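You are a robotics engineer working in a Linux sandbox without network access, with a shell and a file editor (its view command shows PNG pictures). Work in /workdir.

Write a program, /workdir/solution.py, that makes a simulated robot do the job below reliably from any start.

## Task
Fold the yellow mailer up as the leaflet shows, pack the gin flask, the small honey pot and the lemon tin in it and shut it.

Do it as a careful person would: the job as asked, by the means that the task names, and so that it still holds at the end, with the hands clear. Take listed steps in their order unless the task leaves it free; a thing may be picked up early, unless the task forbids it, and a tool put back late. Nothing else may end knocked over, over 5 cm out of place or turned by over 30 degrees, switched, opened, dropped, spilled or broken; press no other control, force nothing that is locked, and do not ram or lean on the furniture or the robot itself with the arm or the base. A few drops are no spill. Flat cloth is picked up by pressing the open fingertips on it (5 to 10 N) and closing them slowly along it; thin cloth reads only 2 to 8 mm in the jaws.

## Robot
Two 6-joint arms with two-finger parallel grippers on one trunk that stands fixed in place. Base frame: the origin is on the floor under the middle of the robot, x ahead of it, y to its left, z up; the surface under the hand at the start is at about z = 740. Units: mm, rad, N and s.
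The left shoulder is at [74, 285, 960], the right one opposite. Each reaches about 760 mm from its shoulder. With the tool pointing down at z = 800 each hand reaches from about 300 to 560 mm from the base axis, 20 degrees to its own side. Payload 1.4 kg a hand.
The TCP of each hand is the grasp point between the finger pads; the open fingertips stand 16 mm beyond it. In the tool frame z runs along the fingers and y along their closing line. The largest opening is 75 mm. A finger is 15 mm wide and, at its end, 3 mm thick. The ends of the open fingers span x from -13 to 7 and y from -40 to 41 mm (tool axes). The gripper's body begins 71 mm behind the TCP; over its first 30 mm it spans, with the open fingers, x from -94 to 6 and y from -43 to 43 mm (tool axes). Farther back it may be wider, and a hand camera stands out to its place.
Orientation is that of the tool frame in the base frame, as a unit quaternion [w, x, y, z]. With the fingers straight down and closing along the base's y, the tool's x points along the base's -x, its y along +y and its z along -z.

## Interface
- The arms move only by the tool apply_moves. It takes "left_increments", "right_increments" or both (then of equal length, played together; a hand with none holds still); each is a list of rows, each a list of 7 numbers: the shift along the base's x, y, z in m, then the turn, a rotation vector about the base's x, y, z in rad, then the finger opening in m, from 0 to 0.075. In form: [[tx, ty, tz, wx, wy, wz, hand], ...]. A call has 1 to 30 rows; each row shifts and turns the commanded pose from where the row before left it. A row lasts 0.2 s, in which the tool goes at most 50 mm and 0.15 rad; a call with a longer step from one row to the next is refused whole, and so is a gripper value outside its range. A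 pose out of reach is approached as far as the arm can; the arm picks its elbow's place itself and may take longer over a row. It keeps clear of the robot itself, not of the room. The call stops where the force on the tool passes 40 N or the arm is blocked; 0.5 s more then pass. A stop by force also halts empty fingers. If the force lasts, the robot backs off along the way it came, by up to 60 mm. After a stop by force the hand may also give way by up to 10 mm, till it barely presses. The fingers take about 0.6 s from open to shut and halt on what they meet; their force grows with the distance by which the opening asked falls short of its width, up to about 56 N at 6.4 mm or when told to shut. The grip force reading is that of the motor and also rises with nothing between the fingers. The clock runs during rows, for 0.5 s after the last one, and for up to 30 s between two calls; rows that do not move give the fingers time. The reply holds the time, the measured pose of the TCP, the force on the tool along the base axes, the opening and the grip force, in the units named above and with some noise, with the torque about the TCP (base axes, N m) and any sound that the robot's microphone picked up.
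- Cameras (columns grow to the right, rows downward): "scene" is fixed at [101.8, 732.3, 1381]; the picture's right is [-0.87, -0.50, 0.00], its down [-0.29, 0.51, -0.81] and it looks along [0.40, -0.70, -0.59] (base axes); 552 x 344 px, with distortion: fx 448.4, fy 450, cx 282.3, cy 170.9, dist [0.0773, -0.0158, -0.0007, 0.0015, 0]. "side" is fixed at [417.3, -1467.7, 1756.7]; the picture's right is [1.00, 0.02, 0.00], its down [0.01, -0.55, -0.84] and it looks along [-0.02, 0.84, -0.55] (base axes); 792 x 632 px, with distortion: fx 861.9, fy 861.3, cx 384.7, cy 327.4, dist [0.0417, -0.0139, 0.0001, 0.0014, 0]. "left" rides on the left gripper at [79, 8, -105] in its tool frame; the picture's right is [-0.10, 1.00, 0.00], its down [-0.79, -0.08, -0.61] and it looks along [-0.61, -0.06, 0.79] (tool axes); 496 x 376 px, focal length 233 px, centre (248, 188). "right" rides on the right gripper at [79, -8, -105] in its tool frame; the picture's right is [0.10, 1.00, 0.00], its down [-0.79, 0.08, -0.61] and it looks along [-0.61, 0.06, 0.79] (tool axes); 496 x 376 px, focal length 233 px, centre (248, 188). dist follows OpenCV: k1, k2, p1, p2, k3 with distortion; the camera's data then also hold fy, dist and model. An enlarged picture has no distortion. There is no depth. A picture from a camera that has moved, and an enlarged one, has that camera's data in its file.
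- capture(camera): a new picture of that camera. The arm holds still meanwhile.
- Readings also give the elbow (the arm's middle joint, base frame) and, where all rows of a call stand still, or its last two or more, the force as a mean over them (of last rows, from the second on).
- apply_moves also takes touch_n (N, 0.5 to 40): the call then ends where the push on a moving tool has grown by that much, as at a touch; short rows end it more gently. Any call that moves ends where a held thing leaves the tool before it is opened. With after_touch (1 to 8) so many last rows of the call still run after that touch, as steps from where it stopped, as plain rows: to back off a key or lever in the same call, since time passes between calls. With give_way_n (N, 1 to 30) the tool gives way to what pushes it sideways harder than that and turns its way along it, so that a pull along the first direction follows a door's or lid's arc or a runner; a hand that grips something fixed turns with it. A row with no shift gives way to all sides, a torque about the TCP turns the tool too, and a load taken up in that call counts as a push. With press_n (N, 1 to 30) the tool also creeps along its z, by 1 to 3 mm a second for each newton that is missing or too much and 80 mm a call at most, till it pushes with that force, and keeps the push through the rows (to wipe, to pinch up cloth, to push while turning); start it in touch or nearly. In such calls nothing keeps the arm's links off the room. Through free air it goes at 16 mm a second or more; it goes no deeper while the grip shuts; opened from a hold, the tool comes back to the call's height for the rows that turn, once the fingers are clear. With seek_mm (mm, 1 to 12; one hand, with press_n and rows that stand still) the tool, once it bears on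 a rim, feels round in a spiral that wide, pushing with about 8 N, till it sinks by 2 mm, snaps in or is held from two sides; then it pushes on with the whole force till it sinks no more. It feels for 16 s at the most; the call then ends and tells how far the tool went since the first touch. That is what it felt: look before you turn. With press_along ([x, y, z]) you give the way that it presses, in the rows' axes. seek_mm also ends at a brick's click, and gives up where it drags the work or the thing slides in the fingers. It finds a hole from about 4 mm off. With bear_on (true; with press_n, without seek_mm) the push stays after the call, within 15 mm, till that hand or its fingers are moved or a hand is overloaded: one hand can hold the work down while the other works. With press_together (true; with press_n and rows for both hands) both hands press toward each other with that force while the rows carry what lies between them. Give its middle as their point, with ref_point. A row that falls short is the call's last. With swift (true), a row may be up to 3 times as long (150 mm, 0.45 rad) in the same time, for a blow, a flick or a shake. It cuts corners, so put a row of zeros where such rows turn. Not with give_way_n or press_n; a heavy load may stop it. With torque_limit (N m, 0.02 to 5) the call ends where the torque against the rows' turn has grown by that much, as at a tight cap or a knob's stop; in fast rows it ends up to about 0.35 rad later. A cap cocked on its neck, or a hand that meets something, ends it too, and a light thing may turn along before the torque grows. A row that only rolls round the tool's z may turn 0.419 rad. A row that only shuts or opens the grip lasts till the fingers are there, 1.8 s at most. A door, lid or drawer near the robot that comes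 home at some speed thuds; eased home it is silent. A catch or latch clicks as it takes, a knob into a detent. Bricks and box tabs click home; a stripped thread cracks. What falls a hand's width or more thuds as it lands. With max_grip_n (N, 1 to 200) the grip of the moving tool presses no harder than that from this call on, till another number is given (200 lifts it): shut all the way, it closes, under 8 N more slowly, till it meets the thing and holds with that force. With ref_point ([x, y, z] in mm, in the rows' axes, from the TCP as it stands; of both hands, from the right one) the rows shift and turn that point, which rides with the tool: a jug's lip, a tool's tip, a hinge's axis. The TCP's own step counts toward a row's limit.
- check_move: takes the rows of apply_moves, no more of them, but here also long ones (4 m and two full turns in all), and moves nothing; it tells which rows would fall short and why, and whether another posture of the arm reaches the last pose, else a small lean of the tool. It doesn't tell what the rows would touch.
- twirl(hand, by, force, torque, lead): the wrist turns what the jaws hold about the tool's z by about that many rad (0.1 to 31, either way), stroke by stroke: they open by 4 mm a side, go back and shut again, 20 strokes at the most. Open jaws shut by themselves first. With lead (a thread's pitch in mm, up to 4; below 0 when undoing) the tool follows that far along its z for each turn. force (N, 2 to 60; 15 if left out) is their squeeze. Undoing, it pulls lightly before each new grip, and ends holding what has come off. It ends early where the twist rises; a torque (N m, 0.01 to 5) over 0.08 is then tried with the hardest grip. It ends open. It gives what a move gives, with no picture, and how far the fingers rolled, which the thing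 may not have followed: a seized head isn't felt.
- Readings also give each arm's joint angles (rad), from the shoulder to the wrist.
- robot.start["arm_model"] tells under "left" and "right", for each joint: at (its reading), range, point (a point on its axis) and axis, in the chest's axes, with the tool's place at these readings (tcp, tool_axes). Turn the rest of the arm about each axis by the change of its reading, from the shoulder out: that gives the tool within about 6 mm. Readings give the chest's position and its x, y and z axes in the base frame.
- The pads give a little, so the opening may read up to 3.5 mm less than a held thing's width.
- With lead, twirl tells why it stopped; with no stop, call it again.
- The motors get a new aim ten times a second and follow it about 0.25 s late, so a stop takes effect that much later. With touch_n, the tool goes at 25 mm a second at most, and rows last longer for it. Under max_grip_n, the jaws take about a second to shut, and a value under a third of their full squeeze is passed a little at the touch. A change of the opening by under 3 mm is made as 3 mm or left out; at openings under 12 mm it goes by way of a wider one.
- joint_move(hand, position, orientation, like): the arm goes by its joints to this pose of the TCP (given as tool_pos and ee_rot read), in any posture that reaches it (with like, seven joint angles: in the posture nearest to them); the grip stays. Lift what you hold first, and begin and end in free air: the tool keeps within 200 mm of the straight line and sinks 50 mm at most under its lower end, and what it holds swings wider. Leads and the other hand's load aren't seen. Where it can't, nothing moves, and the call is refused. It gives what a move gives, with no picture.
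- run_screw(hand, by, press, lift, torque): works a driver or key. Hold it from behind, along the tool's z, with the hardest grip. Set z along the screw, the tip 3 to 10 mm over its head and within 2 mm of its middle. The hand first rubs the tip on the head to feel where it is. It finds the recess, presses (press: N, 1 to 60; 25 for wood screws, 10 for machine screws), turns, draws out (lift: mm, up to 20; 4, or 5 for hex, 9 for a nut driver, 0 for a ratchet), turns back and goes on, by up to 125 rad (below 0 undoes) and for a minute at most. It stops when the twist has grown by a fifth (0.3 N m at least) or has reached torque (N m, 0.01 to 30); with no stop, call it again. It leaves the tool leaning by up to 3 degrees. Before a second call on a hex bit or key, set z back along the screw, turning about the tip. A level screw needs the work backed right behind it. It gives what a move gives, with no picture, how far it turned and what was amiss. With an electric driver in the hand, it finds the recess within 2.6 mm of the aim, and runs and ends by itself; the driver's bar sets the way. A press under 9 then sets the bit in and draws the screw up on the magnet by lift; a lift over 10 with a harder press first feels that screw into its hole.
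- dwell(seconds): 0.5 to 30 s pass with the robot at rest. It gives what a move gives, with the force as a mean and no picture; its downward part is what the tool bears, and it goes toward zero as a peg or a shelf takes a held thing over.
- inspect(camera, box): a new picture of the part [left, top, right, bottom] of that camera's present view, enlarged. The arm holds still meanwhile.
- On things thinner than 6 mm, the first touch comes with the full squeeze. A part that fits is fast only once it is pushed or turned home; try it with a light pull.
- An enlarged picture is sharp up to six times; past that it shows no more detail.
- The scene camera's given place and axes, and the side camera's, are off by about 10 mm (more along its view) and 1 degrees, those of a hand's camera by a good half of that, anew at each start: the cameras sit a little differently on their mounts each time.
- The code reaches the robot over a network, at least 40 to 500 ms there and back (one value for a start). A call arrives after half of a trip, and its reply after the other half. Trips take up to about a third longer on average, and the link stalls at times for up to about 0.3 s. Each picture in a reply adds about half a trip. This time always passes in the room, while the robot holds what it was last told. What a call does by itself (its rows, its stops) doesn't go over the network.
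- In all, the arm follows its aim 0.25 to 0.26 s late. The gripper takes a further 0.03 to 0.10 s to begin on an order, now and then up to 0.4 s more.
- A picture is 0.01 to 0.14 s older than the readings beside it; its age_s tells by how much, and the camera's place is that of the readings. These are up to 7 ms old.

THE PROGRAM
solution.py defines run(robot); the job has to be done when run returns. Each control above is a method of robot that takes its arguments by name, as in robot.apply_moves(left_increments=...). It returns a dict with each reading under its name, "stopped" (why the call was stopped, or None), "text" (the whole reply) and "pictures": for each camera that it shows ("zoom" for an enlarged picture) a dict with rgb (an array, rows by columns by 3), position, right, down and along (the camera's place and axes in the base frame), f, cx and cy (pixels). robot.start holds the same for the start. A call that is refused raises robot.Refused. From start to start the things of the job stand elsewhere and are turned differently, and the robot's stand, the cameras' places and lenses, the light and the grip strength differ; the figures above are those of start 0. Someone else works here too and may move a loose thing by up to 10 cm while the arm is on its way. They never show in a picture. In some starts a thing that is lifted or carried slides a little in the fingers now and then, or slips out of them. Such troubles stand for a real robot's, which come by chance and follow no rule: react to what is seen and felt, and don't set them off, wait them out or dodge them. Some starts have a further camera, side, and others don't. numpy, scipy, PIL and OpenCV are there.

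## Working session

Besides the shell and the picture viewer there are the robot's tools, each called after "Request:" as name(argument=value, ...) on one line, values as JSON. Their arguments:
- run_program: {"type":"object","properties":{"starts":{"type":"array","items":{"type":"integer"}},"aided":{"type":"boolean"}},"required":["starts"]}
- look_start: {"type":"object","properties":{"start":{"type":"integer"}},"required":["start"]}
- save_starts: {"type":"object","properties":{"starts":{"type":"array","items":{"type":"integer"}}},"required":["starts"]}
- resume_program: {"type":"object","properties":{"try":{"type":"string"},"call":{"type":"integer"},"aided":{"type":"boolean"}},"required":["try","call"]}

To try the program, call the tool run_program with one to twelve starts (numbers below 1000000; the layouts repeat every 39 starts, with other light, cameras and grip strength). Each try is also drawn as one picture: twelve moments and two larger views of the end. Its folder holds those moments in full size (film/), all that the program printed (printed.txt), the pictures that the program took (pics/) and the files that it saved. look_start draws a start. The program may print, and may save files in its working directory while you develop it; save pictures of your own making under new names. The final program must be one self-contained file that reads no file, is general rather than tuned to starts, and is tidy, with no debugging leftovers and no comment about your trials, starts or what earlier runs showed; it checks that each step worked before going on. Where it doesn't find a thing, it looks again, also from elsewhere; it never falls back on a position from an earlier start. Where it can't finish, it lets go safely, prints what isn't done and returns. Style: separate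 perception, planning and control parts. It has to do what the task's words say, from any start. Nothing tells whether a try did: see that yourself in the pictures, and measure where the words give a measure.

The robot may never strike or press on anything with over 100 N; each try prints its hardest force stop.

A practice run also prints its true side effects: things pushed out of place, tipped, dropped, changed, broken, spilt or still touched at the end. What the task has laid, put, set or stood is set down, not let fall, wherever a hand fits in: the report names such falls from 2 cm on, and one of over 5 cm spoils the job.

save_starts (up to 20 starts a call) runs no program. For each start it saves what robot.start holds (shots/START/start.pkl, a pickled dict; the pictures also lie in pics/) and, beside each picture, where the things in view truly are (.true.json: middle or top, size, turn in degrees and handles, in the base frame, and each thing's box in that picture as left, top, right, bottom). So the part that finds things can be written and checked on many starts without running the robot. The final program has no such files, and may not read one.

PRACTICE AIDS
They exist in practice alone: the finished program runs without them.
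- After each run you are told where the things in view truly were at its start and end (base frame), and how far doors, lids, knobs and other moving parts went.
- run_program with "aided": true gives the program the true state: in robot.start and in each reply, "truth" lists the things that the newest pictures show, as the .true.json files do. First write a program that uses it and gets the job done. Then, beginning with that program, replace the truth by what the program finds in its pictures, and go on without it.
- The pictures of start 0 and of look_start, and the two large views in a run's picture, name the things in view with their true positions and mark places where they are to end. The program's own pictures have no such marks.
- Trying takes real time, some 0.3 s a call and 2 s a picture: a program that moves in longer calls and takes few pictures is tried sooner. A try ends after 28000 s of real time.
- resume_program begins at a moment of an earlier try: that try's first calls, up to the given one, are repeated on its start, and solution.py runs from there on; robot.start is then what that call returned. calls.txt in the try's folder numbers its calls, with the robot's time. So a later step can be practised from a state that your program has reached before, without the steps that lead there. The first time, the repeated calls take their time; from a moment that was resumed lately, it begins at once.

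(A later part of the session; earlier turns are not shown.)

```bash
cd /workdir; cat src/74_flat.py; cat src/80_lid.py
```

```text
# ======================================================================================
# Skills: creasing the flat blank and sliding it
# ======================================================================================

WALLS = {-1: 'front', 1: 'back'}


def press_base(holder, yaw=90, pitch=35, y=5):
    holder.approach(lambda: Goal((45, y, 45), facing(yaw, pitch), 70), shift=5, exact=False)
    holder.move(Goal((45, y, 4)), Goal(force=-20 * Z), step=20)


def lift_off(holder):
    holder.move(Goal(force=NO_FORCE), Goal(holder.now.place + 45 * Z))


def scoop(worker, name, crease, reach, y, pitch, arc, push):
    """Catch a panel's free edge on the pad of the outer finger and raise it along an arc of angles."""
    turn, at, edge = facing(0, pitch, 12), vec(5 * (pitch > 3), -18, 0), crease + reach
    worker.approach(lambda: Goal((edge + 9, y, 30 + 0.5 * worker.angle(name)), turn, 36, at=at), exact=False)
    start = worker.angle(name)
    if start < 5:
        worker.move(Goal((edge + 6, y, 7), at=at), free=True)
        worker.rig.settle(worker.side)
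        worker.rig.require(worker.rig.world.on_counter(worker.hand.goal.place, 15), 'no counter under the finger', Infeasible)
        worker.move(Goal((edge + 6, y, -1), at=at), Goal(force=-6 * Z), Goal((edge, y, -1), at=at, force=(-6, 0, -6)),
                    Goal(force=(-6, 0, -3)), Goal(force=(-6, 0, 0)), step=3)
    else:
        low = max(start - 12, 1)
        worker.move(round_crease(crease, y, low, reach + 12, at=at), round_crease(crease, y, low, reach - 2, at=at), step=6)
    inward = 6 if start < 5 else 2
    worker.move(*[round_crease(crease, y, angle, reach, inward, min(angle / 12, push), at=at)
                  for angle in arc if angle > start - 8 or angle == arc[-1]], step=2)
    return at


def crease_ear(rig, side, end, flip, wall, pitch, brace=()):
    """Fold an ear right over, so that it springs back to stand upright."""
    worker, holder = Stance(rig, side, end, flip), Stance(rig, -side, -end, flip)
    name, y = WALLS[wall] + ' ear', 78 * wall
    press_base(holder, *brace)
    at = scoop(worker, name, 90, 49, y, pitch, (2, 5, 8, 12, 16, 20, 26, 32, 40, 50, 60), 1.5)
    over = [(66, 44, 3), (75, 39, 0)] + [(angle, 38, 0) for angle in (90, 105, 120, 135, 150, 165, 178)]
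    worker.move(*[round_crease(90, y, angle, radius, inward, 2, 1.5, at=at) for angle, radius, inward in over], step=7)
    worker.move(round_crease(90, y, 179, 38, 0, 7, 1.5, at=at), hold=1)
    worker.move(*[round_crease(90, y, angle, 40, 0, max(0, angle - 90) / 45, 1.5, at=at) for angle in range(165, 70, -15)],
                round_crease(90, y, 75, 70, at=at), step=10)
    worker.expect({name: 95})
    lift_off(holder)


def crease_flap(rig, side, pitch):
    """Bend a side flap's inner wall up, so that a finger gets under it later."""
    worker, holder = Stance(rig, side), Stance(rig, -side)
    press_base(holder)
    at = scoop(worker, 'top', 155, 58, 0, pitch, (2, 5, 8, 12, 16, 22, 32, 44, 56, 68, 78), 1.5)
    worker.move(Goal(force=NO_FORCE), round_crease(155, 0, 45, 80, at=at))
    worker.expect({'top': 16})
    lift_off(holder)


def pinch_ear(stance, wall, pitch, doubt=3, **where):
    """Take an ear between the fingers; its wall may be so many degrees off."""
    name = WALLS[wall]

    def aim():
        return on_ear(wall, stance.angle(name), stance.angle(name + ' ear'), pitch, **where)

    stance.approach(lambda: aim().back(42), {name: doubt if abs(stance.angle(name)) > 3 else 1})
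    stance.move(aim(), step=12)
    stance.pinch(0.8, 5.5, 'an ear')
    stance.expect({name + ' ear': 90})


def drag(stance, poses):
    """Slide the mailer, which the hand holds, through these poses."""
    rig, target = stance.rig, poses[-1]
    for _ in range(2):
        grip, goals = stance.now, []
        for pose in poses:
            rig.expect(rig.world.mailer.at(*pose))
            goals.append(stance.outward(grip))
        rig.move({stance.side: [goal.moved(1.5 * Z) for goal in goals[:-1]] + goals[-1:]}, step=14)
        stance.look(shift=8)
        if pose_gap(rig.world.mailer.pose, target) < 9:
            break
        poses = pose_line(rig.world.mailer.pose, target)


def slide_by_ear(rig, side, end, flip, wall, pitch, poses):
    stance = Stance(rig, side, end, flip)
    rest(rig, -side)
    pinch_ear(stance, wall, pitch)
    drag(stance, poses)
    stance.release(28, 50)



# ======================================================================================
# Skills: creasing the wings and the tuck flap, and shutting the lid
# ======================================================================================

def pinch_wing(stance):
    def aim():
        return on_wing(stance.angle('wing'), stance.angle('lid'), max(12, stance.angle('wing')), width=40)

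    stance.approach(lambda: aim().back(50), {'wing': 5})
    stance.move(aim(), step=12)
    stance.pinch(0.8, 5.5, 'a wing')
    stance.expect({'wing': max(12, stance.angle('wing'))})


def twist_wings(rig):
    """Crease both wings at once, so that the twists cancel and the tray stays put."""
    stances = Stance(rig, RIGHT), Stance(rig, LEFT)
    for stance in stances:
        pinch_wing(stance)
    together(rig, {stance: [on_wing(fold, stance.angle('lid')) for fold, in between([[stance.angle('wing')], [88], [55]], (6, 3))]
                   for stance in stances}, step=8)
    for stance in stances:
        stance.release(26, 45)
        stance.expect({'wing': 43})


def fold_wing(rig, side):
    """Squeeze a creased wing against the lid, so far that it springs back to stand just past square."""
    worker, holder = Stance(rig, side), Stance(rig, -side)
    pinch_side(holder)
    holder.move(Goal(force=-5 * Z))

    def aim():
        return round_wing(worker.angle('wing') - 13, worker.angle('lid'), 12)

    worker.approach(lambda: aim().moved(38 * X), {'wing': 5}, 2, exact=False)
    worker.move(aim(), free=True)
    rig.settle(side)
    start, lid = worker.angle('wing'), worker.angle('lid')
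    worker.move(*[round_wing(fold, lid, np.interp(fold, (125, 165), (14, CARD / 2)),
                             force=-np.interp(fold, (45, 90, 135, 165), (0, 2.5, 2.5, 1)) * X)
                  for fold in np.linspace(start, 165, 9)], step=8)
    worker.pinch(2.8, 14, 'the folded wing')
    worker.move(*[round_wing(fold, lid, 6, force=NO_FORCE) for fold in (160, 140, 120, 100)],
                round_wing(80, lid, 8).moved(40 * X), step=10)
    worker.expect({'wing': 92})
    holder.release(30, 45)


def twist_tuck(rig, side):
    """Crease the tuck flap, while the other hand steadies the lid by a wing."""
    worker, holder = Stance(rig, side), Stance(rig, -side)
    pinch_wing(holder)

    def aim():
        return on_tuck(worker.angle('tuck'), worker.angle('lid'), max(22, worker.angle('tuck')), width=50)

    worker.approach(lambda: aim().moved((0, -8, 35)), shift=2)
    worker.move(aim(), step=12)
    worker.pinch(0.8, 5.5, 'the tuck flap')
    keys = (45, -3), (70, -8), (96, -14), (78, -7), (60, 0)
    together(rig, {worker: [on_tuck(*key) for key in keys], holder: [on_wing(holder.angle('wing'), lid) for _, lid in keys]}, step=8)
    worker.release(50, 45)
    worker.expect({'tuck': 44, 'lid': 0})
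    holder.release(26, 45)


def pinch_wing_square(stance):
    """Set a wing square: farther out it lands on the side wall, farther in the tuck flap lands on it."""
    def aim():
        return on_wing(92.5, stance.angle('lid'), at=(104, 160), slant=76 - stance.angle('lid'), width=36)

    stance.approach(lambda: aim().back(55), shift=1.2)
    stance.move(aim(), step=12)
    stance.pinch(0.8, 5.5, 'a wing')


def plant_behind(holder):
    """Plant the shut fingers on the counter behind the back wall, so that the tray cannot slide away."""
    def aim(x, y, z, **rest):
        return Goal((x, y, z), leaning(2, 48), 0, at=6 * X, **rest)

    holder.approach(lambda: aim(45, 72, 45))
    holder.move(aim(20, 66, 12), aim(20, 58, 8), aim(20, 58, -1), Goal(force=-8 * Z), step=8)


def grip_tuck(worker, slant, tilt, midway):
    """Fold the tuck flap past square and hold it so against the lid; midway is done when it stands nearly square.

    Creased any further, it would not spring against the front wall, and it is that which keeps the lid shut.
    Tells how hard the flap pushes back.
    """
    def aim():
        return round_tuck(min(90, worker.angle('tuck')) - 18, worker.angle('lid'), 16, slant, 0)

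    def way(fold):
        return unit(about(X, lid) @ vec(0, np.interp(fold, (40, 75, 96), (-0.4, 0, 0.3)), -1))

    def steps(*folds):
        return [(round_tuck(fold, lid, np.interp(fold, (90, 120), (12, 5)), slant, np.interp(fold, (70, 120), (0, tilt))), way(fold))
                for fold in np.linspace(*folds)]

    worker.approach(lambda: aim().back(35), {'tuck': 5, 'lid': 4}, 2, exact=False)
    worker.move(aim(), free=True)
    worker.rig.settle(worker.side)
    start, lid = min(worker.angle('tuck'), 80), worker.angle('lid')
    force = worker.follow(steps(start, 88, int((88 - start) / 13) + 2), most=10, within=3.5)
    worker.expect({'tuck': 80})
    midway()
    force = 0.75 * worker.follow(steps(96, 114, 3), force, most=10)
    force = worker.follow([(hold_tuck(lid, slant, tilt), way(120))], force, most=10, within=5)
    worker.expect({'tuck': 120})
    return force


def lower_lid(worker, slant, tilt, spring):
    """Swing the lid down in stages, until the held tuck flap is behind the front wall."""
    start, push = worker.angle('lid'), 1.5
    stages = [start] + [lid for lid in (12, 22, 34, 46, 56, 66) if lid > start + 5] + [75]
    for begin, end in zip(stages, stages[1:]):
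        goals = [hold_tuck(lid, slant, np.interp(lid, (start, start + 20), (tilt, 26)),
                           force=about(X, lid) @ vec(0, -push, -np.interp(lid - start, (20, 55), (0.85 * spring, 0))))
                 for lid in np.linspace(begin, end, 4)[1:]]
        worker.move(*goals, step=6, hold=1)
        worker.expect({'lid': end})
        if worker.lag()[2] < -16:
            worker.move(*[hold_tuck(lid, slant, 26, force=NO_FORCE) for lid in np.linspace(end, start, 8)[1:]], step=8)
            raise Setback('a wing caught on a side wall')
        push = np.clip(push + 0.5 * worker.shortfall(goals[-1], about(X, end) @ -Y), 0, 5)


def feel_lid(stance, *retreat):
    """Tell by how far short the pressing fingers stand whether the lid is home, and take them off it."""
    lid = min(90, 90 + stance.lag()[2])
    stance.move(*retreat, step=10)
    stance.expect({'lid': lid, 'tuck': 180 - lid})
    stance.rig.require(lid > SHUT, 'the lid does not go home')


def tuck_in(worker, slant):
    """Keep the lid down with the rear finger while the front one lets the tuck flap go, and press the lid home."""
    for keys in (((76, 42, 35, 3), (77, 52, 44, 3.5), (78, 62, 56, 3.5)), ((82, 70, 60, 4), (86, 78, 60, 4)), ((90, 84, 60, 6), (92, 86, 60, 10))):
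        worker.move(*[behind_lid(lid, 184, CARD / 2, slant, tilt, width, force=-weight * Z) for lid, tilt, width, weight in keys], step=5, hold=2)
    feel_lid(worker, behind_lid(90, 184, CARD / 2, slant, 86, 60, force=NO_FORCE), behind_lid(90, 184, 50, slant, 86, 60))


def shut_lid(rig, side, slant, tilt):
    """Set the wings square, take the lid with the tuck flap folded in, and lower it home."""
    worker, holder = Stance(rig, side), Stance(rig, -side)
    pinch_wing_square(worker)
    worker.release(20, 55)
    pinch_wing_square(holder)
    spring = grip_tuck(worker, slant, tilt, partial(holder.release, 20, 55))
    rest(rig, -side)
    lower_lid(worker, slant, tilt, spring)
    tuck_in(worker, slant)


def shut_lid_again(rig, side, slant, tilt):
    """Take a lid that sprang back half way, and lower it home."""
    worker, holder = Stance(rig, side), Stance(rig, -side)
    plant_behind(holder)
    lower_lid(worker, slant, tilt, 0.5 * grip_tuck(worker, slant, tilt, lambda: None))
    tuck_in(worker, slant)
    holder.move(Goal(force=NO_FORCE), holder.now.back(50).moved(12 * Y))


def press_lid(rig, side):
    """Press home a lid that stands ajar with its tuck flap inside."""
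    presser = Stance(rig, side)
    presser.approach(lambda: on_lid(min(90, presser.angle('lid')), 35), {'lid': 5}, 2)
    presser.move(*[on_lid(lid, weight=weight) for lid, weight in ((78, 3), (85, 5), (90, 7), (92, 12))], step=5, hold=3)
    feel_lid(presser, on_lid(90), on_lid(90, 50))
```

```bash
cd /workdir; cat src/50_plan.py | sed -n 1,140p; grep -n "def give" -A12 src/*.py; cat dev/drift.py; ls runs 2>/dev/null | tail -3; ls
```

```text
# ======================================================================================
# Planning: what stands where, and free ways between
# ======================================================================================

@dataclass
class World:
    """All that is known about the counter."""
    mailer: Mailer = None
    things: dict = field(default_factory=dict)
    fixtures: list = field(default_factory=list)
    counter: tuple = (150., 900., -700., 700.)
    packed: dict = field(default_factory=dict)
    slipped: dict = field(default_factory=dict)

    def unpacked(self):
        return [name for name in SIZES if name not in self.packed]

    def on_counter(self, points, margin):
        front, back, right, left = self.counter
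        x, y = points[..., 0], points[..., 1]
        return (x > front + margin) & (x < back - margin) & (y > right + margin) & (y < left - margin)

    def solids(self, mailer=True, but=None):
        blocks = self.fixtures + [thing.block() for name, thing in self.things.items() if name != but]
        return blocks + (self.mailer.blocks() if mailer and self.mailer else [])


def clearance(centres, radii, blocks):
    """For each set of spheres, the gap to the nearest block."""
    if not blocks:
        return np.full(centres.shape[:-2], 1e3)
    turns = np.array([block.turn for block in blocks], 'f4')
    origins = np.array([block.centre @ block.turn for block in blocks], 'f4').ravel()
    halves = np.array([block.half for block in blocks], 'f4').ravel()
    local = centres.reshape(-1, 3).astype('f4') @ np.hstack(turns) - origins
    outside = np.maximum(np.abs(local) - halves, 0).reshape(*centres.shape[:-1], -1, 3)
    return (np.sqrt(np.einsum('...i,...i', outside, outside).min(-1)) - radii).min(-1)


def arm_gap(a, b):
    """The gap between the hulls of the two arms, less what the robot keeps free round the wrists."""
    radii = RADII + 11 * (HULL[:, 0] > 0)
    squares = (a * a).sum(-1)[..., :, None] + (b * b).sum(-1)[..., None, :] - 2 * a @ np.swapaxes(b, -1, -2)
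    return (np.sqrt(np.maximum(squares, 0)) - radii[:, None] - radii).min((-1, -2))


def body_gap(arm, q):
    """At these joint readings, the hand's gap to the zones round trunk and shoulder that the robot keeps it out of."""
    place, turn = arm.pose(q)
    centres, radii = place[..., None, :] + arm.guard[:, :3] @ np.swapaxes(turn, -1, -2), arm.guard[:, 3]
    column = (norm(centres[..., :2] - arm.foot[:2]) - radii).min(-1) - 88
    return np.minimum(column, clearance(centres, radii, [GUARDED]) - 5)


def counter_gap(centres):
    """How far all of a hand but its fingers is above the counter."""
    return (centres[..., ~FINGER, 2] - RADII[~FINGER]).min(-1) - TABLE - 2


class Router:
    """Finds a way for one arm, straight in its joints or over a few stops, that touches nothing."""
    MARGIN = 14
    LEVERS = vec(420, 450, 350, 230, 190, 90)
    LOW, HIGH = Arm.LOW + vec(0.05, 0.05, 0.45, 0.05, 0.25, 0.05), Arm.HIGH - vec(0.05, 0.05, 0.05, 0.05, 0.25, 0.05)

    def __init__(self, arm, offsets, width, blocks, other, load=None):
        self.arm, self.offsets, self.width, self.blocks, self.other, self.load = arm, offsets, width, blocks, other, load
        self.ends = self.tight = None

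    def gaps(self, q):
        centres = self.arm.spheres(q, self.width)
        gap = np.minimum(clearance(centres, RADII, self.blocks), (centres[..., 2] - RADII).min(-1) - TABLE)
        if self.load:
            carried = self.load.spheres(*self.arm.pose(q))
            gap = np.minimum(gap, clearance(carried[..., :3], carried[..., 3], self.blocks))
            gap = np.minimum(gap, (carried[..., 2] - carried[..., 3]).min(-1) - TABLE)
        return np.minimum(gap, np.minimum(body_gap(self.arm, q - self.offsets), arm_gap(centres, self.other) - 8) + 6)

    def line(self, a, b):
        count = int(np.abs(b - a) @ self.LEVERS / 26) + 1
        return a + (b - a) * np.linspace(0, 1, count + 1)[:, None]

    def reach(self, a, b):
        """How far the arm gets on the line from a to b; the margin is waived near the ends of the route."""
        q = self.line(a, b)
        away = norm(self.arm.pose(q)[0][:, None] - self.ends)
        free = self.gaps(q) >= np.minimum(self.MARGIN, (self.tight - 2 + 0.2 * away).min(1))
        return b if free.all() else q[max(free.argmin() - 1, 0)]

    def route(self, start, end):
        """The stops, as joint angles, on a way from start to end; or None."""
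        ends = np.array([start, end])
        (self.ends, turns), self.tight = self.arm.pose(ends), self.gaps(ends)
        if self.reach(start, end) is end:
            return [end]
        trees = [[start]], [[end]]
        for tree, place, turn in zip(trees, self.ends, turns):
            shifts = [h * Z - d * turn[:, 2] for d, h in ((0, 50), (0, 130), (60, 0), (60, 70), (120, 0))]
            stops, room = self.arm.solve(place + np.array(shifts), np.array([turn] * len(shifts)))
            tree += [tree[0] + [self.reach(tree[0][0], stop)] for stop in stops[room > 0.02]]
        pairs = sorted(itertools.product(*trees), key=lambda pair: self.length(pair[0] + pair[1][::-1]))
        stops = next((a + b[::-1] for a, b in pairs[:20] if self.reach(a[-1], b[-1]) is b[-1]), None) or self.search(trees)
        return stops and self.shorten(stops)[1:]

    def length(self, stops):
        return norm(np.diff(stops, axis=0) * self.LEVERS).sum()

    def search(self, trees):
        """Grow branches from both ends until they meet."""
        def nearest(tree, q):
            return tree[int(norm((vec(*(branch[-1] for branch in tree)) - q) * self.LEVERS).argmin())]

        random = np.random.default_rng(0)
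        for k in range(900):
            tree, other = trees[k % 2], trees[1 - k % 2]
            aim = np.clip(tree[random.integers(len(tree))][-1] + 0.3 * random.normal(size=6), self.LOW, self.HIGH)
            branch = nearest(tree, aim)
            tree.append(branch + [self.reach(branch[-1], aim)])
            meeting = nearest(other, tree[-1][-1])
            if self.reach(tree[-1][-1], meeting[-1]) is meeting[-1]:
                return (tree[-1] + meeting[::-1])[::1 - 2 * (k % 2)]
        return None

    def shorten(self, stops):
        """Pull each stop toward its neighbours as far as the way stays free, or leave it out."""
        for _ in range(3):
            kept = stops[:1]
            for stop, after in zip(stops[1:-1], stops[2:]):
                if self.reach(kept[-1], after) is not after:
                    pulled = (stop + share * ((kept[-1] + after) / 2 - stop) for share in (0.5, 0.2))
                    kept.append(next((q for q in pulled if self.reach(kept[-1], q) is q and self.reach(q, after) is after), stop))
            stops = kept + stops[-1:]
        return stops


def viewpoints(arm, target, turns, distances):
    """Hand poses whose camera sees the target in the free upper part of its picture."""
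    turns = np.array([turn for turn in turns for _ in distances])
    reach = np.tile(distances, len(turns) // len(distances))[:, None]
src/60_control.py:54:    def give(self, direction, at):
src/60_control.py-55-        """How many mm the hand gives way per newton along a direction."""
src/60_control.py-56-        levers = self.arm.levers(self.q, self.goal.place + self.goal.turn @ at)
src/60_control.py-57-        return ((levers @ direction) ** 2 / self.STIFFNESS).sum()
src/60_control.py-58-
src/60_control.py-59-    def commands(self, path, forces):
src/60_control.py-60-        """Joint commands that make the arm follow these true joint angles and push with these forces."""
src/60_control.py-61-        slack, slacks = self.slack, []
src/60_control.py-62-        for step in np.diff(np.vstack([self.q, path]), axis=0):
src/60_control.py-63-            slack = np.clip(slack + step / 0.002, -1, 1)
src/60_control.py-64-            slacks.append(slack)
src/60_control.py-65-        torque = (self.arm.levers(path) @ forces[..., None])[..., 0]
src/60_control.py-66-        readings = path - self.calibration.offsets(path - self.calibration.offsets(path))
import sys,re,glob
for run in sys.argv[1:]:
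  for d in sorted(glob.glob(f'runs/{run}_start*')):
    out={'flask':[],'pot':[],'tin':[]}; last=''
    for l in open(d+'/log.txt'):
        m=re.search(r'DO (\w+)',l)
        if m: last=m.group(1)
        if 'STOCK' in l:
            for n in out:
                m=re.search(n+r'\[\s*(-?[\d.]+)\s+(-?[\d.]+)\s+(-?[\d.]+)\s*\]',l.split('|')[-1])
                if m: out[n].append((last,float(m.group(1)),float(m.group(2))))
    f=lambda v:'x%d '%v[0][1]+' '.join('%d'%y for _,x,y in v)+' x%d'%v[-1][1] if v else ''
    print(d[-3:],'T',f(out['tin']),'| P',f(out['pot'][-7:]),'| F',f(out['flask'][-7:]))
160_start216
160_start217
160_start218
build.sh
cl.sh
dev
fallback_137.py
last.sh
pics
pr.sh
runs
shots
solution.py
src
src_121
start0
sum.sh
tl.sh
tr.sh
v
```

```bash
cd /workdir; sed -n 1,190p src/60_control.py
```

```text
# ======================================================================================
# Control
# ======================================================================================

class Hand:
    """The state of one arm's control. Its soft joints are led by their friction and the wanted push."""
    STIFFNESS = vec(80, 80, 80, 12, 10, 10) * 1000
    FRICTION = vec(5, 11, 9, 7.5, 7, 5.5) / 1000

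    def __init__(self, side, reading):
        self.arm, self.name = ARMS[side], NAMES[side]
        self.calibration = Calibration(self.arm)
        self.lag, self.bias, self.load = self.FRICTION.copy(), np.zeros(6), None
        self.read(reading)
        self.reset(self.width)

    def read(self, reading):
        self.joints = np.array(reading[self.name + '_joint angles'])[Arm.JOINTS]
        self.width = reading[self.name + '_width']
        self.push = np.array(reading[self.name + '_contact_force'])

    def true_joints(self):
        return self.joints + self.calibration.offsets(self.joints) - Calibration.PLAY * self.slack

    def reset(self, width):
        """Take up the arm where it is, as the robot does after a stop."""
        self.command, self.slack, self.bias = self.joints.copy(), np.zeros(6), np.zeros(6)
        self.doubt = 0.6
        self.rebase(width)

    def rebase(self, width):
        self.q = self.true_joints()
        self.goal = Goal(*self.arm.pose(self.q), width, NO_FORCE)

    def tip(self, at=NO_FORCE):
        place, turn = self.pose()
        return place + turn @ at

    def pose(self):
        return self.arm.pose(self.true_joints())

    def holds(self):
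        """Whether the load is still between the fingers."""
        return self.width > self.load.thing.size[1] - 8

    def opening(self, width):
        """How far the fingers stand apart when told this width."""
        return np.maximum(width, self.load.thing.size[1] if self.load else 0)

    def spheres(self, q, width):
        return self.arm.spheres(q, self.opening(width))

    def give(self, direction, at):
        """How many mm the hand gives way per newton along a direction."""
        levers = self.arm.levers(self.q, self.goal.place + self.goal.turn @ at)
        return ((levers @ direction) ** 2 / self.STIFFNESS).sum()

    def commands(self, path, forces):
        """Joint commands that make the arm follow these true joint angles and push with these forces."""
        slack, slacks = self.slack, []
        for step in np.diff(np.vstack([self.q, path]), axis=0):
            slack = np.clip(slack + step / 0.002, -1, 1)
            slacks.append(slack)
        torque = (self.arm.levers(path) @ forces[..., None])[..., 0]
        readings = path - self.calibration.offsets(path - self.calibration.offsets(path))
        commands = readings + (self.lag + Calibration.PLAY) * slacks + self.bias + torque / self.STIFFNESS
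        return np.clip(commands, Arm.LOW + 0.015, Arm.HIGH - 0.015), slack

    def adapt(self):
        """Learn friction and sag from where a free move ended, and after a stop what the robot took for its command."""
        error = np.clip(self.command - self.joints - self.lag * self.slack - self.bias, -0.06, 0.06)
        self.command, self.doubt = self.command - self.doubt * error, self.doubt / (1 + self.doubt)
        error = np.clip(error, -0.012, 0.012)
        self.lag = np.clip(self.lag + 0.07 * error * self.slack, 0.3 * self.FRICTION, 2.2 * self.FRICTION)
        self.bias = self.bias + 0.07 * error


class Rig:
    """Moves the two hands along checked paths and takes pictures with their cameras."""
    ROOM, GAP, SPARE, NEARER = -0.01, -2, 0, (0, 8, 14, 20)

    def __init__(self, robot):
        self.robot, self.world, self.heard, self.hiccups = robot, World(), '', 0
        self.hands, self.tries = {side: Hand(side, robot.start) for side in NAMES}, collections.Counter()
        self.caution = 0

    def hull(self, side):
        hand = self.hands[side]
        return hand.spheres(hand.q, hand.goal.width)

    def move(self, goals, step=25, hold=0, free=False, **options):
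        """Lead the hands through their waypoints, side by side; free says that nothing is touched."""
        goals = {side: way if isinstance(way, list) else [way] for side, way in goals.items()}
        last = {side: self.hands[side].goal for side in goals}
        rows = {side: [] for side in goals}
        for k in range(max(map(len, goals.values()))):
            ahead = {side: way[min(k, len(way) - 1)].after(last[side]) for side, way in goals.items()}
            twist = {side: vector_of(ahead[side].turn @ last[side].turn.T) for side in goals}
            count = max(max(norm(ahead[side].place - last[side].place) / step, norm(twist[side]) / 0.11,
                            norm(ahead[side].force - last[side].force) / 5, 1) for side in goals)
            share = np.linspace(0, 1, int(np.ceil(count)) + 1)[1:]
            for side, (a, b) in ((side, (last[side], ahead[side])) for side in goals):
                rows[side].append((a.place + share[:, None] * (b.place - a.place),
                                   spin(unit(twist[side]), share * norm(twist[side])) @ a.turn,
                                   np.full(len(share), b.width), a.force + share[:, None] * (b.force - a.force)))
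            last = ahead
        plans = {}
        for side, parts in rows.items():
            places, turns, widths, forces = (np.concatenate(part) for part in zip(*parts))
            path, room = ARMS[side].solve(places, turns)
            if room.min() < self.ROOM and room[room.argmin():].min() < room[0] - 1e-3 or room[-1] < self.ROOM:
                raise Infeasible(f'the {NAMES[side]} hand cannot reach')
            plans[side] = path, widths, forces
        self.check(plans)
        self.play(plans, last, hold, free, options)

    def check(self, plans):
        hulls = {side: self.hands[side].spheres(*plans[side][:2]) if side in plans else self.hull(side) for side in NAMES}
        gaps = {'the other arm': arm_gap(hulls[RIGHT], hulls[LEFT]) - 4}
        for side, (path, _, forces) in plans.items():
            commands = self.hands[side].commands(path, forces)[0]
            gaps[f'the robot with its {NAMES[side]} hand'] = body_gap(ARMS[side], commands) - self.SPARE
            gaps[f'the limit of reach of its {NAMES[side]} hand'] = 100 * (commands[:, 2] - Arm.BEND - 0.22) - self.SPARE / 2
            gaps[f'the counter with its {NAMES[side]} hand'] = counter_gap(hulls[side]) - self.SPARE
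            gaps[f'a fixture with its {NAMES[side]} hand'] = clearance(hulls[side], RADII, self.world.fixtures) - 6 - self.SPARE
        for what, gap in gaps.items():
            if gap.min() < min(self.GAP, gap[0] - 1) or gap[-1] < min(self.GAP, gap[0]):
                raise Infeasible('a move would meet ' + what)

    def router(self, side, width):
        hand = self.hands[side]
        return Router(hand.arm, hand.calibration.offsets(hand.q), hand.opening(width), self.world.solids(), self.hull(-side), hand.load)

    def travel(self, side, goal):
        """Bring a hand to a pose through free air, round whatever is in the way."""
        hand = self.hands[side]
        goal = replace(goal, force=NO_FORCE).after(hand.goal)
        end, room = hand.arm.solve(goal.place, goal.turn)
        router = self.router(side, goal.width)
        self.require(room > self.ROOM, f'the {hand.name} hand cannot reach', Infeasible)
        apart = clearance(hand.spheres(end, goal.width), RADII, self.world.fixtures) - 4
        self.require(router.gaps(end) > self.GAP - 4 and min(apart, body_gap(hand.arm, end - router.offsets)) > self.SPARE,
                     f'the {hand.name} hand has no room', Infeasible)
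        stops = self.route(router, hand.q, end)
        if stops is None:
            raise Infeasible(f'the {hand.name} hand finds no free way')
        path = np.vstack([router.line(a, b)[1:] for a, b in zip([hand.q] + stops, stops)])
        self.play({side: (path, np.full(len(path), goal.width), np.zeros((len(path), 3)))}, {side: goal}, 0, True, {})

    def route(self, router, start, end):
        return router.route(start, end)

    def play(self, plans, goals, hold, free, options):
        """Turn joint paths into rows and send them."""
        commands, slacks, rows = {}, {}, []
        for side, (path, widths, forces) in plans.items():
            hand = self.hands[side]
            commands[side], slacks[side] = hand.commands(path, forces)
            places, turns = hand.arm.pose(np.vstack([hand.command, commands[side]]))
            shifts = np.diff(places - TIP * turns[..., 2], axis=0) / 1000
            twists = vector_of(turns[1:] @ np.swapaxes(turns[:-1], 1, 2))
            rows.append(np.column_stack([shifts, twists, np.clip(widths, 0, OPEN) / 1000]))
        rows = np.stack(rows, 1)
        parts = np.maximum(norm(rows[..., :3]) / 0.049, norm(rows[..., 3:6]) / 0.148).max(1).astype(int) + 1
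        rows[..., :6] /= parts[:, None, None]
        rows = np.concatenate([np.repeat(rows, parts, 0)] + [rows[-1:] * np.eye(7)[6]] * hold)
        for first in range(0, len(rows), 30):
            stop = self.send({side: rows[first:first + 30, k].tolist() for k, side in enumerate(plans)}, options)
            if stop:
                return self.play(*self.remainder(stop, plans, goals, free), hold, False, options)
        self.hiccups = 0
        for side, hand in ((side, self.hands[side]) for side in plans):
            hand.command, hand.slack, hand.q, hand.goal = commands[side][-1], slacks[side], plans[side][0][-1], goals[side]
            if free:
                hand.adapt()

    def send(self, rows, options):
        """Send rows; tells what stopped them, if anything did."""
        try:
            reply = self.robot.apply_moves(**{NAMES[side] + '_increments': part for side, part in rows.items()}, **options)
        except self.robot.Refused as refusal:
            raise Setback(f'a move was refused ({refusal})') from refusal
        for hand in self.hands.values():
            hand.read(reply)
            if f'{hand.name} hand out of reach' in reply['text']:
                hand.doubt = 0.9
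        self.heard += ' '.join(line for line in reply['text'].split('\n') if line.startswith('heard'))
        return reply['stopped']
```

```bash
cd /workdir; grep -n "def on_tuck" -A10 src/50_plan.py; grep -n "def on_wing" -A8 src/50_plan.py; for s in 210 213 216 218; do echo == $s; grep -n "DO " runs/160_start$s/log.txt | cut -c1-110 | tail -12; done; python3 dev/drift.py 160; cat src/90_job.py
```

```text
368:def on_tuck(fold, lid, twist=None, **rest):
369-    """A pinch on the tuck flap, as on_wing."""
370-    def pinch(angle):
371-        return on_panel('tuck', {'back': 90, 'lid': lid, 'tuck': angle}, (38, 248, 0),
372-                        (-cos(70), -sin(70)), (sin(70), -cos(70)), **rest)
373-
374-    return replace(pinch(fold), turn=pinch(fold if twist is None else twist).turn)
375-
376-
377-def behind_lid(lid, along, gap, slant, tilt, width, **rest):
378-    """The rear fingertip just off the lid's outer face; the fingers slant toward its middle and tilt away from its plane."""
347:def on_wing(fold, lid=0, twist=None, at=(100, 176), slant=62, **rest):
348-    """A pinch on a wing, from above and outside; twist is the fold that the hand is turned for, if another."""
349-    def pinch(angle):
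350-        return on_panel('wingR', {'back': 90, 'lid': lid, 'wingR': angle}, (*at, 0),
351-                        (-sin(slant), -cos(slant)), (cos(slant), -sin(slant)), **rest)
352-
353-    return replace(pinch(fold), turn=pinch(fold if twist is None else twist).turn)
354-
355-
== 210
128:390 DO slide_by_side s=1 e=1 p=46 p=[395.   0. -45.] 0.1s
132:405 DO pack_flask s=-1 g=[180  10] 0.1s
135:432 DO make_room s=-1 p=10 0.0s
138:448 DO slide_by_side s=1 e=-1 p=46 p=[ 395.    0. -120.] 0.2s
142:465 DO pack_round s=1 n=pot g=[45. 21.] 0.1s
145:492 DO pack_round s=1 n=tin g=[15. 26.] 0.1s
148:525 DO slide_by_side s=-1 e=-1 p=46 p=[402.   0. -90.] 0.1s
153:543 DO twist_wings  0.1s
157:562 DO twist_tuck s=1 0.1s
161:582 DO fold_wing s=1 0.1s
165:602 DO fold_wing s=-1 0.1s
169:624 DO shut_lid s=1 s=35 t=14 0.2s
== 213
120:364 DO slide_by_side s=1 e=1 p=46 p=[395.   0. -45.] 0.1s
124:379 DO pack_flask s=-1 g=[180  10] 0.1s
127:405 DO make_room s=-1 p=10 0.0s
130:417 DO slide_by_side s=1 e=-1 p=46 p=[ 395.    0. -120.] 0.2s
134:436 DO pack_round s=1 n=pot g=[15. 21.] 0.1s
137:460 DO pack_round s=1 n=tin g=[15. 26.] 0.1s
140:491 DO slide_by_side s=-1 e=-1 p=46 p=[402.   0. -90.] 0.1s
144:507 DO twist_wings  0.1s
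148:529 DO twist_tuck s=1 0.1s
152:550 DO fold_wing s=1 0.1s
156:572 DO fold_wing s=-1 0.1s
160:593 DO shut_lid s=1 s=35 t=14 0.2s
== 216
118:340 DO pack_flask s=-1 g=[180   0] 0.1s
121:367 DO slide_by_side s=1 e=1 p=46 p=[395.   0. -45.] 0.1s
125:382 DO make_room s=-1 p=10 0.0s
128:394 DO slide_by_side s=1 e=-1 p=46 p=[ 395.    0. -120.] 0.2s
132:411 DO pack_round s=1 n=pot g=[15. 21.] 0.1s
135:436 DO pack_round s=1 n=tin g=[15. 26.] 0.1s
138:467 DO slide_by_side s=-1 e=-1 p=46 p=[402.   0. -90.] 0.1s
143:485 DO twist_wings  0.1s
147:505 DO twist_tuck s=1 0.1s
151:525 DO fold_wing s=1 0.1s
155:548 DO fold_wing s=-1 0.1s
159:569 DO shut_lid s=1 s=35 t=14 0.2s
== 218
2:44 DO park s=1 n=pot g=[15. 25.] t=[ 480. -375.] y=15.0 1.1s
4:62 DO crease_ear s=1 e=-1 f=-1 w=1 p=0 b=[ 0 35  5] 0.8s
10:75 DO crease_ear s=1 e=-1 f=-1 w=1 p=0 b=[ 0 35  5] 0.7s
16:88 DO crease_ear s=1 e=-1 f=-1 w=1 p=15 b=[ 0 35  5] 0.8s
22:101 DO crease_ear s=1 e=-1 f=-1 w=1 p=15 b=[ 0 35  5] 0.8s
28:114 DO crease_ear s=1 e=-1 f=1 w=-1 p=30 b=[180  35  -5] 1.9s
34:127 DO crease_ear s=1 e=-1 f=1 w=-1 p=30 b=[180  35  -5] 1.9s
207 T x47 -9 -9 -9 -13 -13 -12 -13 x49 | P x-37 -23 -21 -22 -25 -25 -25 -25 x-36 | F x-15 25 25 25 24 24 24 24 x-14
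208 T x45 -11 -10 -13 -15 -16 -16 -15 x44 | P x-36 -22 -22 -23 -25 -25 -26 -25 x-36 | F x-12 25 26 24 23 22 22 23 x-13
209 T x43 -10 -11 -11 -13 -14 -13 -14 x43 | P x-36 -22 -21 -23 -25 -25 -23 -24 x-37 | F x-15 25 25 25 24 23 24 24 x-16
210 T x-48 -9 -8 -10 -14 -13 -14 -14 x-49 | P x37 -23 -22 -24 -29 -30 -29 -29 x35 | F x17 25 25 24 19 19 19 19 x16
211 T x-54 2 1 0 -3 -4 -3 -3 -6 x-50 | P x37 -22 -26 -30 -29 -30 -28 -29 x37 | F x22 25 22 21 21 21 21 21 x23
212 T x-49 -9 -9 -13 -14 -14 -14 -15 x-49 | P x38 -22 -23 -26 -28 -28 -28 -29 x38 | F x10 26 25 23 21 20 21 20 x10
213 T x-50 -8 -9 -11 -13 -12 -12 -12 x-47 | P x37 -22 -22 -25 -29 -28 -28 -28 x36 | F x14 25 26 24 21 21 22 21 x18
214 T x50 -7 -7 -8 -10 -10 -10 -10 x52 | P x-34 -25 -24 -25 -27 -26 -27 -26 x-34 | F x-17 24 24 23 21 22 21 21 x-16
215 T x-49 -8 -9 -10 -11 -12 -12 -11 x-50 | P x36 -21 -21 -23 -26 -25 -26 -25 x36 | F x15 26 25 24 24 23 23 23 x15
216 T x-47 -7 -7 -8 -11 -11 -11 -12 x-50 | P x35 -22 -23 -25 -29 -29 -29 -29 x33 | F x19 25 26 24 21 21 21 22 x17
217 T x-53 -5 -5 -6 -9 -8 -9 -10 x-53 | P x39 -22 -23 -24 -27 -26 -26 -26 x38 | F x18 26 25 23 23 23 23 23 x17
218 T  | P  | F 

# ======================================================================================
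# The job
# ======================================================================================

MOST_STEPS, MOST_SETBACKS, MOST_REPEATS = 70, 10, 14


@dataclass
class Work:
    """A step of the job: the ways to do it, the mailer's best pose for it, and how near to that is near enough."""
    name: str
    ways: list
    pose: tuple
    slack: float = 30.
    makeshifts: object = ()
    things: tuple = ()


def first_ear_ways():
    """Every way to crease an ear, for a blank that lies askew."""
    braces = list(itertools.product((5, 75), (90, 45, 0, 135, -45, 180, -90, -135), (35, 15)))
    for (y, *brace), pitch, flip, wall, side, end in itertools.product(braces, (0, 15, 30), (1, -1), (-1, 1), NAMES, ENDS):
        yield partial(crease_ear, side=side, end=end, flip=flip, wall=wall, pitch=pitch, brace=(*brace, y * wall))


def folding_work(mailer):
    """The next step toward an open tray with both sides locked, or None."""
    angles, locked, square = mailer.angles, mailer.locked, (410, 0, -90)
    if mailer.caught() and not locked:
        return Work('free the side wall', [partial(free_side, side=mailer.caught()[0])], square, 300)
    if locked:
        return Work('lock the second side', [partial(lock_second_side, side=-locked[0])], square) if len(locked) == 1 else None
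    ears = [partial(crease_ear, side=end, end=end, flip=1, wall=wall, pitch=pitch)
            for pitch in (0, 15) for end in ENDS for wall in (-1, 1)
            if angles[f'{WALLS[wall]} ear{ENDS[end]}'] < 72 and abs(angles[WALLS[wall]]) < 12]
    flaps = [partial(crease_flap, side=end, pitch=pitch) for pitch in (0, 15) for end in ENDS
             if sum(angles[name + ENDS[end]] for name in ('outer', 'top', 'inner')) < 10]
    if len(ears) == 8:
        return Work('crease the first ear', ears, square, makeshifts=first_ear_ways())
    if ears or flaps:
        return Work('crease the ears and flaps', ears + flaps, square, 60)
    if angles['front'] < 33:
        return Work('crease the front wall', [partial(crease_front_wall, side=side, strokes=strokes)
                                              for strokes in FRONT_STROKES for side in (LEFT, RIGHT)], square)
    begun = [end for end, mark in ENDS.items() if angles['outer' + mark] > 25]
    choices = itertools.product(FRONT_GRIPS, BACK_STROKES[-1:] if begun else BACK_STROKES, begun or NAMES)
    return Work('lock the first side', [partial(lock_first_side, side=side, strokes=strokes, grip=grip)
                                        for grip, strokes, side in choices], square)


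def packing_work(rig):
    """The next step toward having all things in the tray, or None."""
    world = rig.world
    if 'flask' in world.packed and world.packed['flask'][1] < 15:
        return Work('make room before the flask', [partial(make_room, side=side, pitch=pitch)
                                                   for pitch in (10, 20, 0) for side in NAMES], (395, 0, -45), 300)
    for name in world.unpacked():
        rig.require(name in world.things, f'the {name} was not found')
        side, flask = RIGHT if world.things[name].y < 0 else LEFT, name == 'flask'
        grips = handy_grips(rig, side, name, PACKING_PITCHES[name], world.mailer.pose)
        fetch = not grips and plan_parking(rig, name, Rehearsal(rig).swept())
        if fetch:
            return Work(f'fetch the {name}', [fetch], world.mailer.pose, things=SIZES)
        grips = grips or handy_grips(rig, side, name, PACKING_PITCHES[name]) or grips_of(name, side, PACKING_PITCHES[name])
        ways = [partial(pack_flask, side=side, grip=grip) if flask else partial(pack_round, side=side, name=name, grip=grip)
                for grip in grips]
        return Work(f'pack the {name}', ways, (395, 0, -90 - side * (45 if flask else 30)), 150, things=[name])
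    return None


def shutting_work(mailer):
    """The next step toward a shut lid, or None."""
    angles, square = mailer.angles, (402, 0, -90)
    wings = {end: angles['wing' + mark] for end, mark in ENDS.items()}
    if angles['lid'] > 62:
        return Work('press the lid home', [partial(press_lid, side=side) for side in NAMES], square, 300) if angles['lid'] < SHUT else None
    grips = [dict(side=side, slant=slant, tilt=tilt) for tilt in (14, 7) for slant in (35, 42) for side in NAMES]
    if angles['lid'] > 25:
        return Work('shut the lid again', [partial(shut_lid_again, **grip) for grip in grips], square, 120)
    if min(wings.values()) < 25:
        return Work('crease the wings', [partial(twist_wings)], square)
    if angles['tuck'] < 22:
        return Work('crease the tuck flap', [partial(twist_tuck, side=side) for side in NAMES], square)
    if min(wings.values()) < 72:
        return Work('fold a wing in', [partial(fold_wing, side=end) for end in ENDS if wings[end] < 72], square)
    return Work('shut the lid', [partial(shut_lid, **grip) for grip in grips], square)


def next_work(rig):
    return folding_work(rig.world.mailer) or packing_work(rig) or shutting_work(rig.world.mailer)


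def handles(mailer):
    """The ways to take hold of the mailer and slide it, the plainest first."""
    sides = [(side, end) for end in ENDS for side in (end, -end)]
    sides.sort(key=lambda pair: -pair[0] * pair[1] * sin(-mailer.yaw))
    if mailer.locked:
        slide = slide_by_front if mailer.angles['lid'] > 14 else slide_by_side
        return [partial(slide, side=side, end=end, pitch=pitch) for pitch in (46, 35, 20) for side, end in sides if end in mailer.locked]
    ears = [(side, end, wall) for wall in sorted(WALLS, key=lambda wall: mailer.angles[WALLS[wall]] > 12)
            for side, end in sides if mailer.angles[f'{WALLS[wall]} ear{ENDS[end]}'] > 72]
    return [partial(slide_by_ear, side=side, end=end, flip=flip, wall=wall * flip, pitch=pitch)
            for flip in (1, -1) for pitch in (10, 30, -10) for side, end, wall in ears]


def signature(way):
    return way.func, *(value for value in way.keywords.values() if isinstance(value, (int, str)))


def first_feasible(rig, ways, **setting):
    """The first way that passes its rehearsal; ways that were tried again and again come last."""
    ways = sorted(filter(None, ways), key=lambda way: rig.tries[signature(way)] // 2)
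    return next((way for way in ways if Rehearsal(rig, **setting).passes(way)), None)


def plan_slide(rig, target):
    """A slide that takes the mailer to the target, or at least a good part of the way."""
    paths = list(itertools.islice(slides(rig.world, target), 4))
    cuts = [poses[:int(np.ceil(share * len(poses)))] for share in (1, 0.7, 0.45, 0.25) for poses in paths]
    return first_feasible(rig, (partial(handle, poses=poses) for poses in cuts for handle in handles(rig.world.mailer)
                                if pose_gap(rig.world.mailer.pose, poses[-1]) > 6))


def plan_move(rig, work, gain=-np.inf, count=60, caution=2, spacing=1.):
    """A slide to one of the best poses at which the work can be done, if that is better by the gain."""
    world, wanted, dead_ends = rig.world, vec(*work.pose), 0
    for target in itertools.islice(poses_near(world, wanted, spacing), count * bool(handles(world.mailer))):
        if dead_ends > 2 or pose_gap(world.mailer.pose, wanted) < pose_gap(target, wanted) + gain:
            break
        if first_feasible(rig, work.ways, pose=target, things=work.things, caution=caution):
            slide = plan_slide(rig, target)
            if slide:
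                return slide
            dead_ends += 1
    return None


def plan_work(rig, work):
    """The work itself if it can be done where the mailer lies, or else a slide to where it can.

    If there is neither, the things that it concerns are to be looked for afresh.
    """
    here = first_feasible(rig, work.ways, things=work.things)
    if here:
        return plan_move(rig, work, work.slack) or here
    searches = (120, 2, 1), (200, 1, 0.5), (600, 0, 0.5)
    moves = (plan_move(rig, work, -np.inf, *search) for search in searches)
    skill = next(filter(None, moves), None) or first_feasible(rig, work.makeshifts)
    if skill:
        return skill
    for name in work.things:
        rig.world.things.pop(name, None)
    raise Infeasible(f'no way was found to {work.name}')


def handy_grips(rig, side, name, pitches, pose=None):
    """The grips with which a hand can take a thing where it is; given the mailer's pose, with room to spare."""
    return [grip for grip in grips_of(name, side, pitches)
            if Rehearsal(rig, pose, SIZES).passes(partial(pick, side=side, name=name, yaw=grip[0], pitch=grip[1]))]


def plan_parking(rig, name, swept):
    """A way to set a thing down clear of the swept spheres, where it is easy to take again."""
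    world, thing = rig.world, rig.world.things[name]
    for side in sorted(NAMES, key=lambda side: side * thing.y):
        grips = handy_grips(rig, side, name, (10, 0, 25, 40, 50, -10, -20, -35))
        for spot in itertools.islice(parking_places(world, thing, swept, vec(410, 0)), 40 * bool(grips)):
            for grip, heading in itertools.product(grips[:3], side * vec(15, 50, -20)):
                flask = name == 'flask'
                target = Thing(name, *spot[:2], heading - grip[0] * flask)
                way = partial(park, side=side, name=name, grip=grip, target=target, yaw=grip[0] if flask else heading)
                handy = grasp_of(target, way.keywords['yaw'], 5).after(rig.hands[side].goal)
                if ARMS[side].solve(handy.place, handy.turn)[1] > 0.15 and Rehearsal(rig, things=SIZES).passes(way):
                    return way
    return None


def plan(rig, work):
    """The next skill to run: first of all, whatever stands in the way of the work is set aside."""
    skill = plan_work(rig, work)
    subjects = work.things if skill in work.ways else ()
    rehearsal = Rehearsal(rig, things=subjects)
    rehearsal.passes(skill)
    swept = rehearsal.swept()
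    blocking = [name for name, thing in rig.world.things.items() if name not in subjects and room_for(thing, swept) < 8]
    return next(filter(None, (plan_parking(rig, name, swept) for name in blocking)), skill)


def let_go(rig):
    """Put back what is held; open both hands where they are, without pushing, and draw them back."""
    for side, hand in rig.hands.items():
        with contextlib.suppress(Setback):
            hand.rebase(hand.goal.width)
            rig.move({side: Goal()})
            if hand.load and hand.holds():
                put_back(rig, side)
            elif hand.load:
                rig.world.slipped[hand.load.thing.name] = rig.world.mailer.local(hand.tip(hand.load.foot))[:2]
    for side, hand in rig.hands.items():
        with contextlib.suppress(Setback):
            hand.load = None
            rig.move({side: Goal(width=min(OPEN, hand.width + 14))}, hold=3, max_grip_n=200)
            if hand.goal.place[2] < TABLE + 240:
                rig.move({side: hand.goal.back(50)}, step=12)


def left_undone(world):
    """In words, what is still to do."""
    mailer = world.mailer
    parts = ['folding the mailer up'] * (not mailer or len(mailer.locked) < 2)
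    parts += [f'packing the {name}' for name in world.unpacked()]
    return parts + ['shutting the lid'] * bool(parts or shutting_work(mailer))


def run(robot):
    rig, setbacks, surveyed, repeats = Rig(robot), 0, False, collections.Counter()
    for _ in range(MOST_STEPS):
        doing, skill = 'look round', None
        try:
            (take_stock if surveyed else survey)(rig)
            surveyed, work = True, next_work(rig)
            if work is None or setbacks >= MOST_SETBACKS:
                break
            doing = work.name
            repeats[doing] += 1
            if repeats[doing] > MOST_REPEATS:
                break
            skill = plan(rig, work)
            rig.tries[signature(skill)] += skill in work.ways
            skill(rig)
            rig.caution = 0
        except Setback as setback:
            print(f'Setback while trying to {doing}: {setback}.')
            setbacks += 1
            rig.caution += isinstance(setback, Infeasible)
            if skill and skill not in work.ways:
                rig.tries[signature(skill)] += 1
            let_go(rig)
            if setbacks > MOST_SETBACKS:
                break
    undone = left_undone(rig.world)
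    print('Not done: ' + ', '.join(undone) + '.' if undone else 'The mailer is folded, packed and shut.')
```

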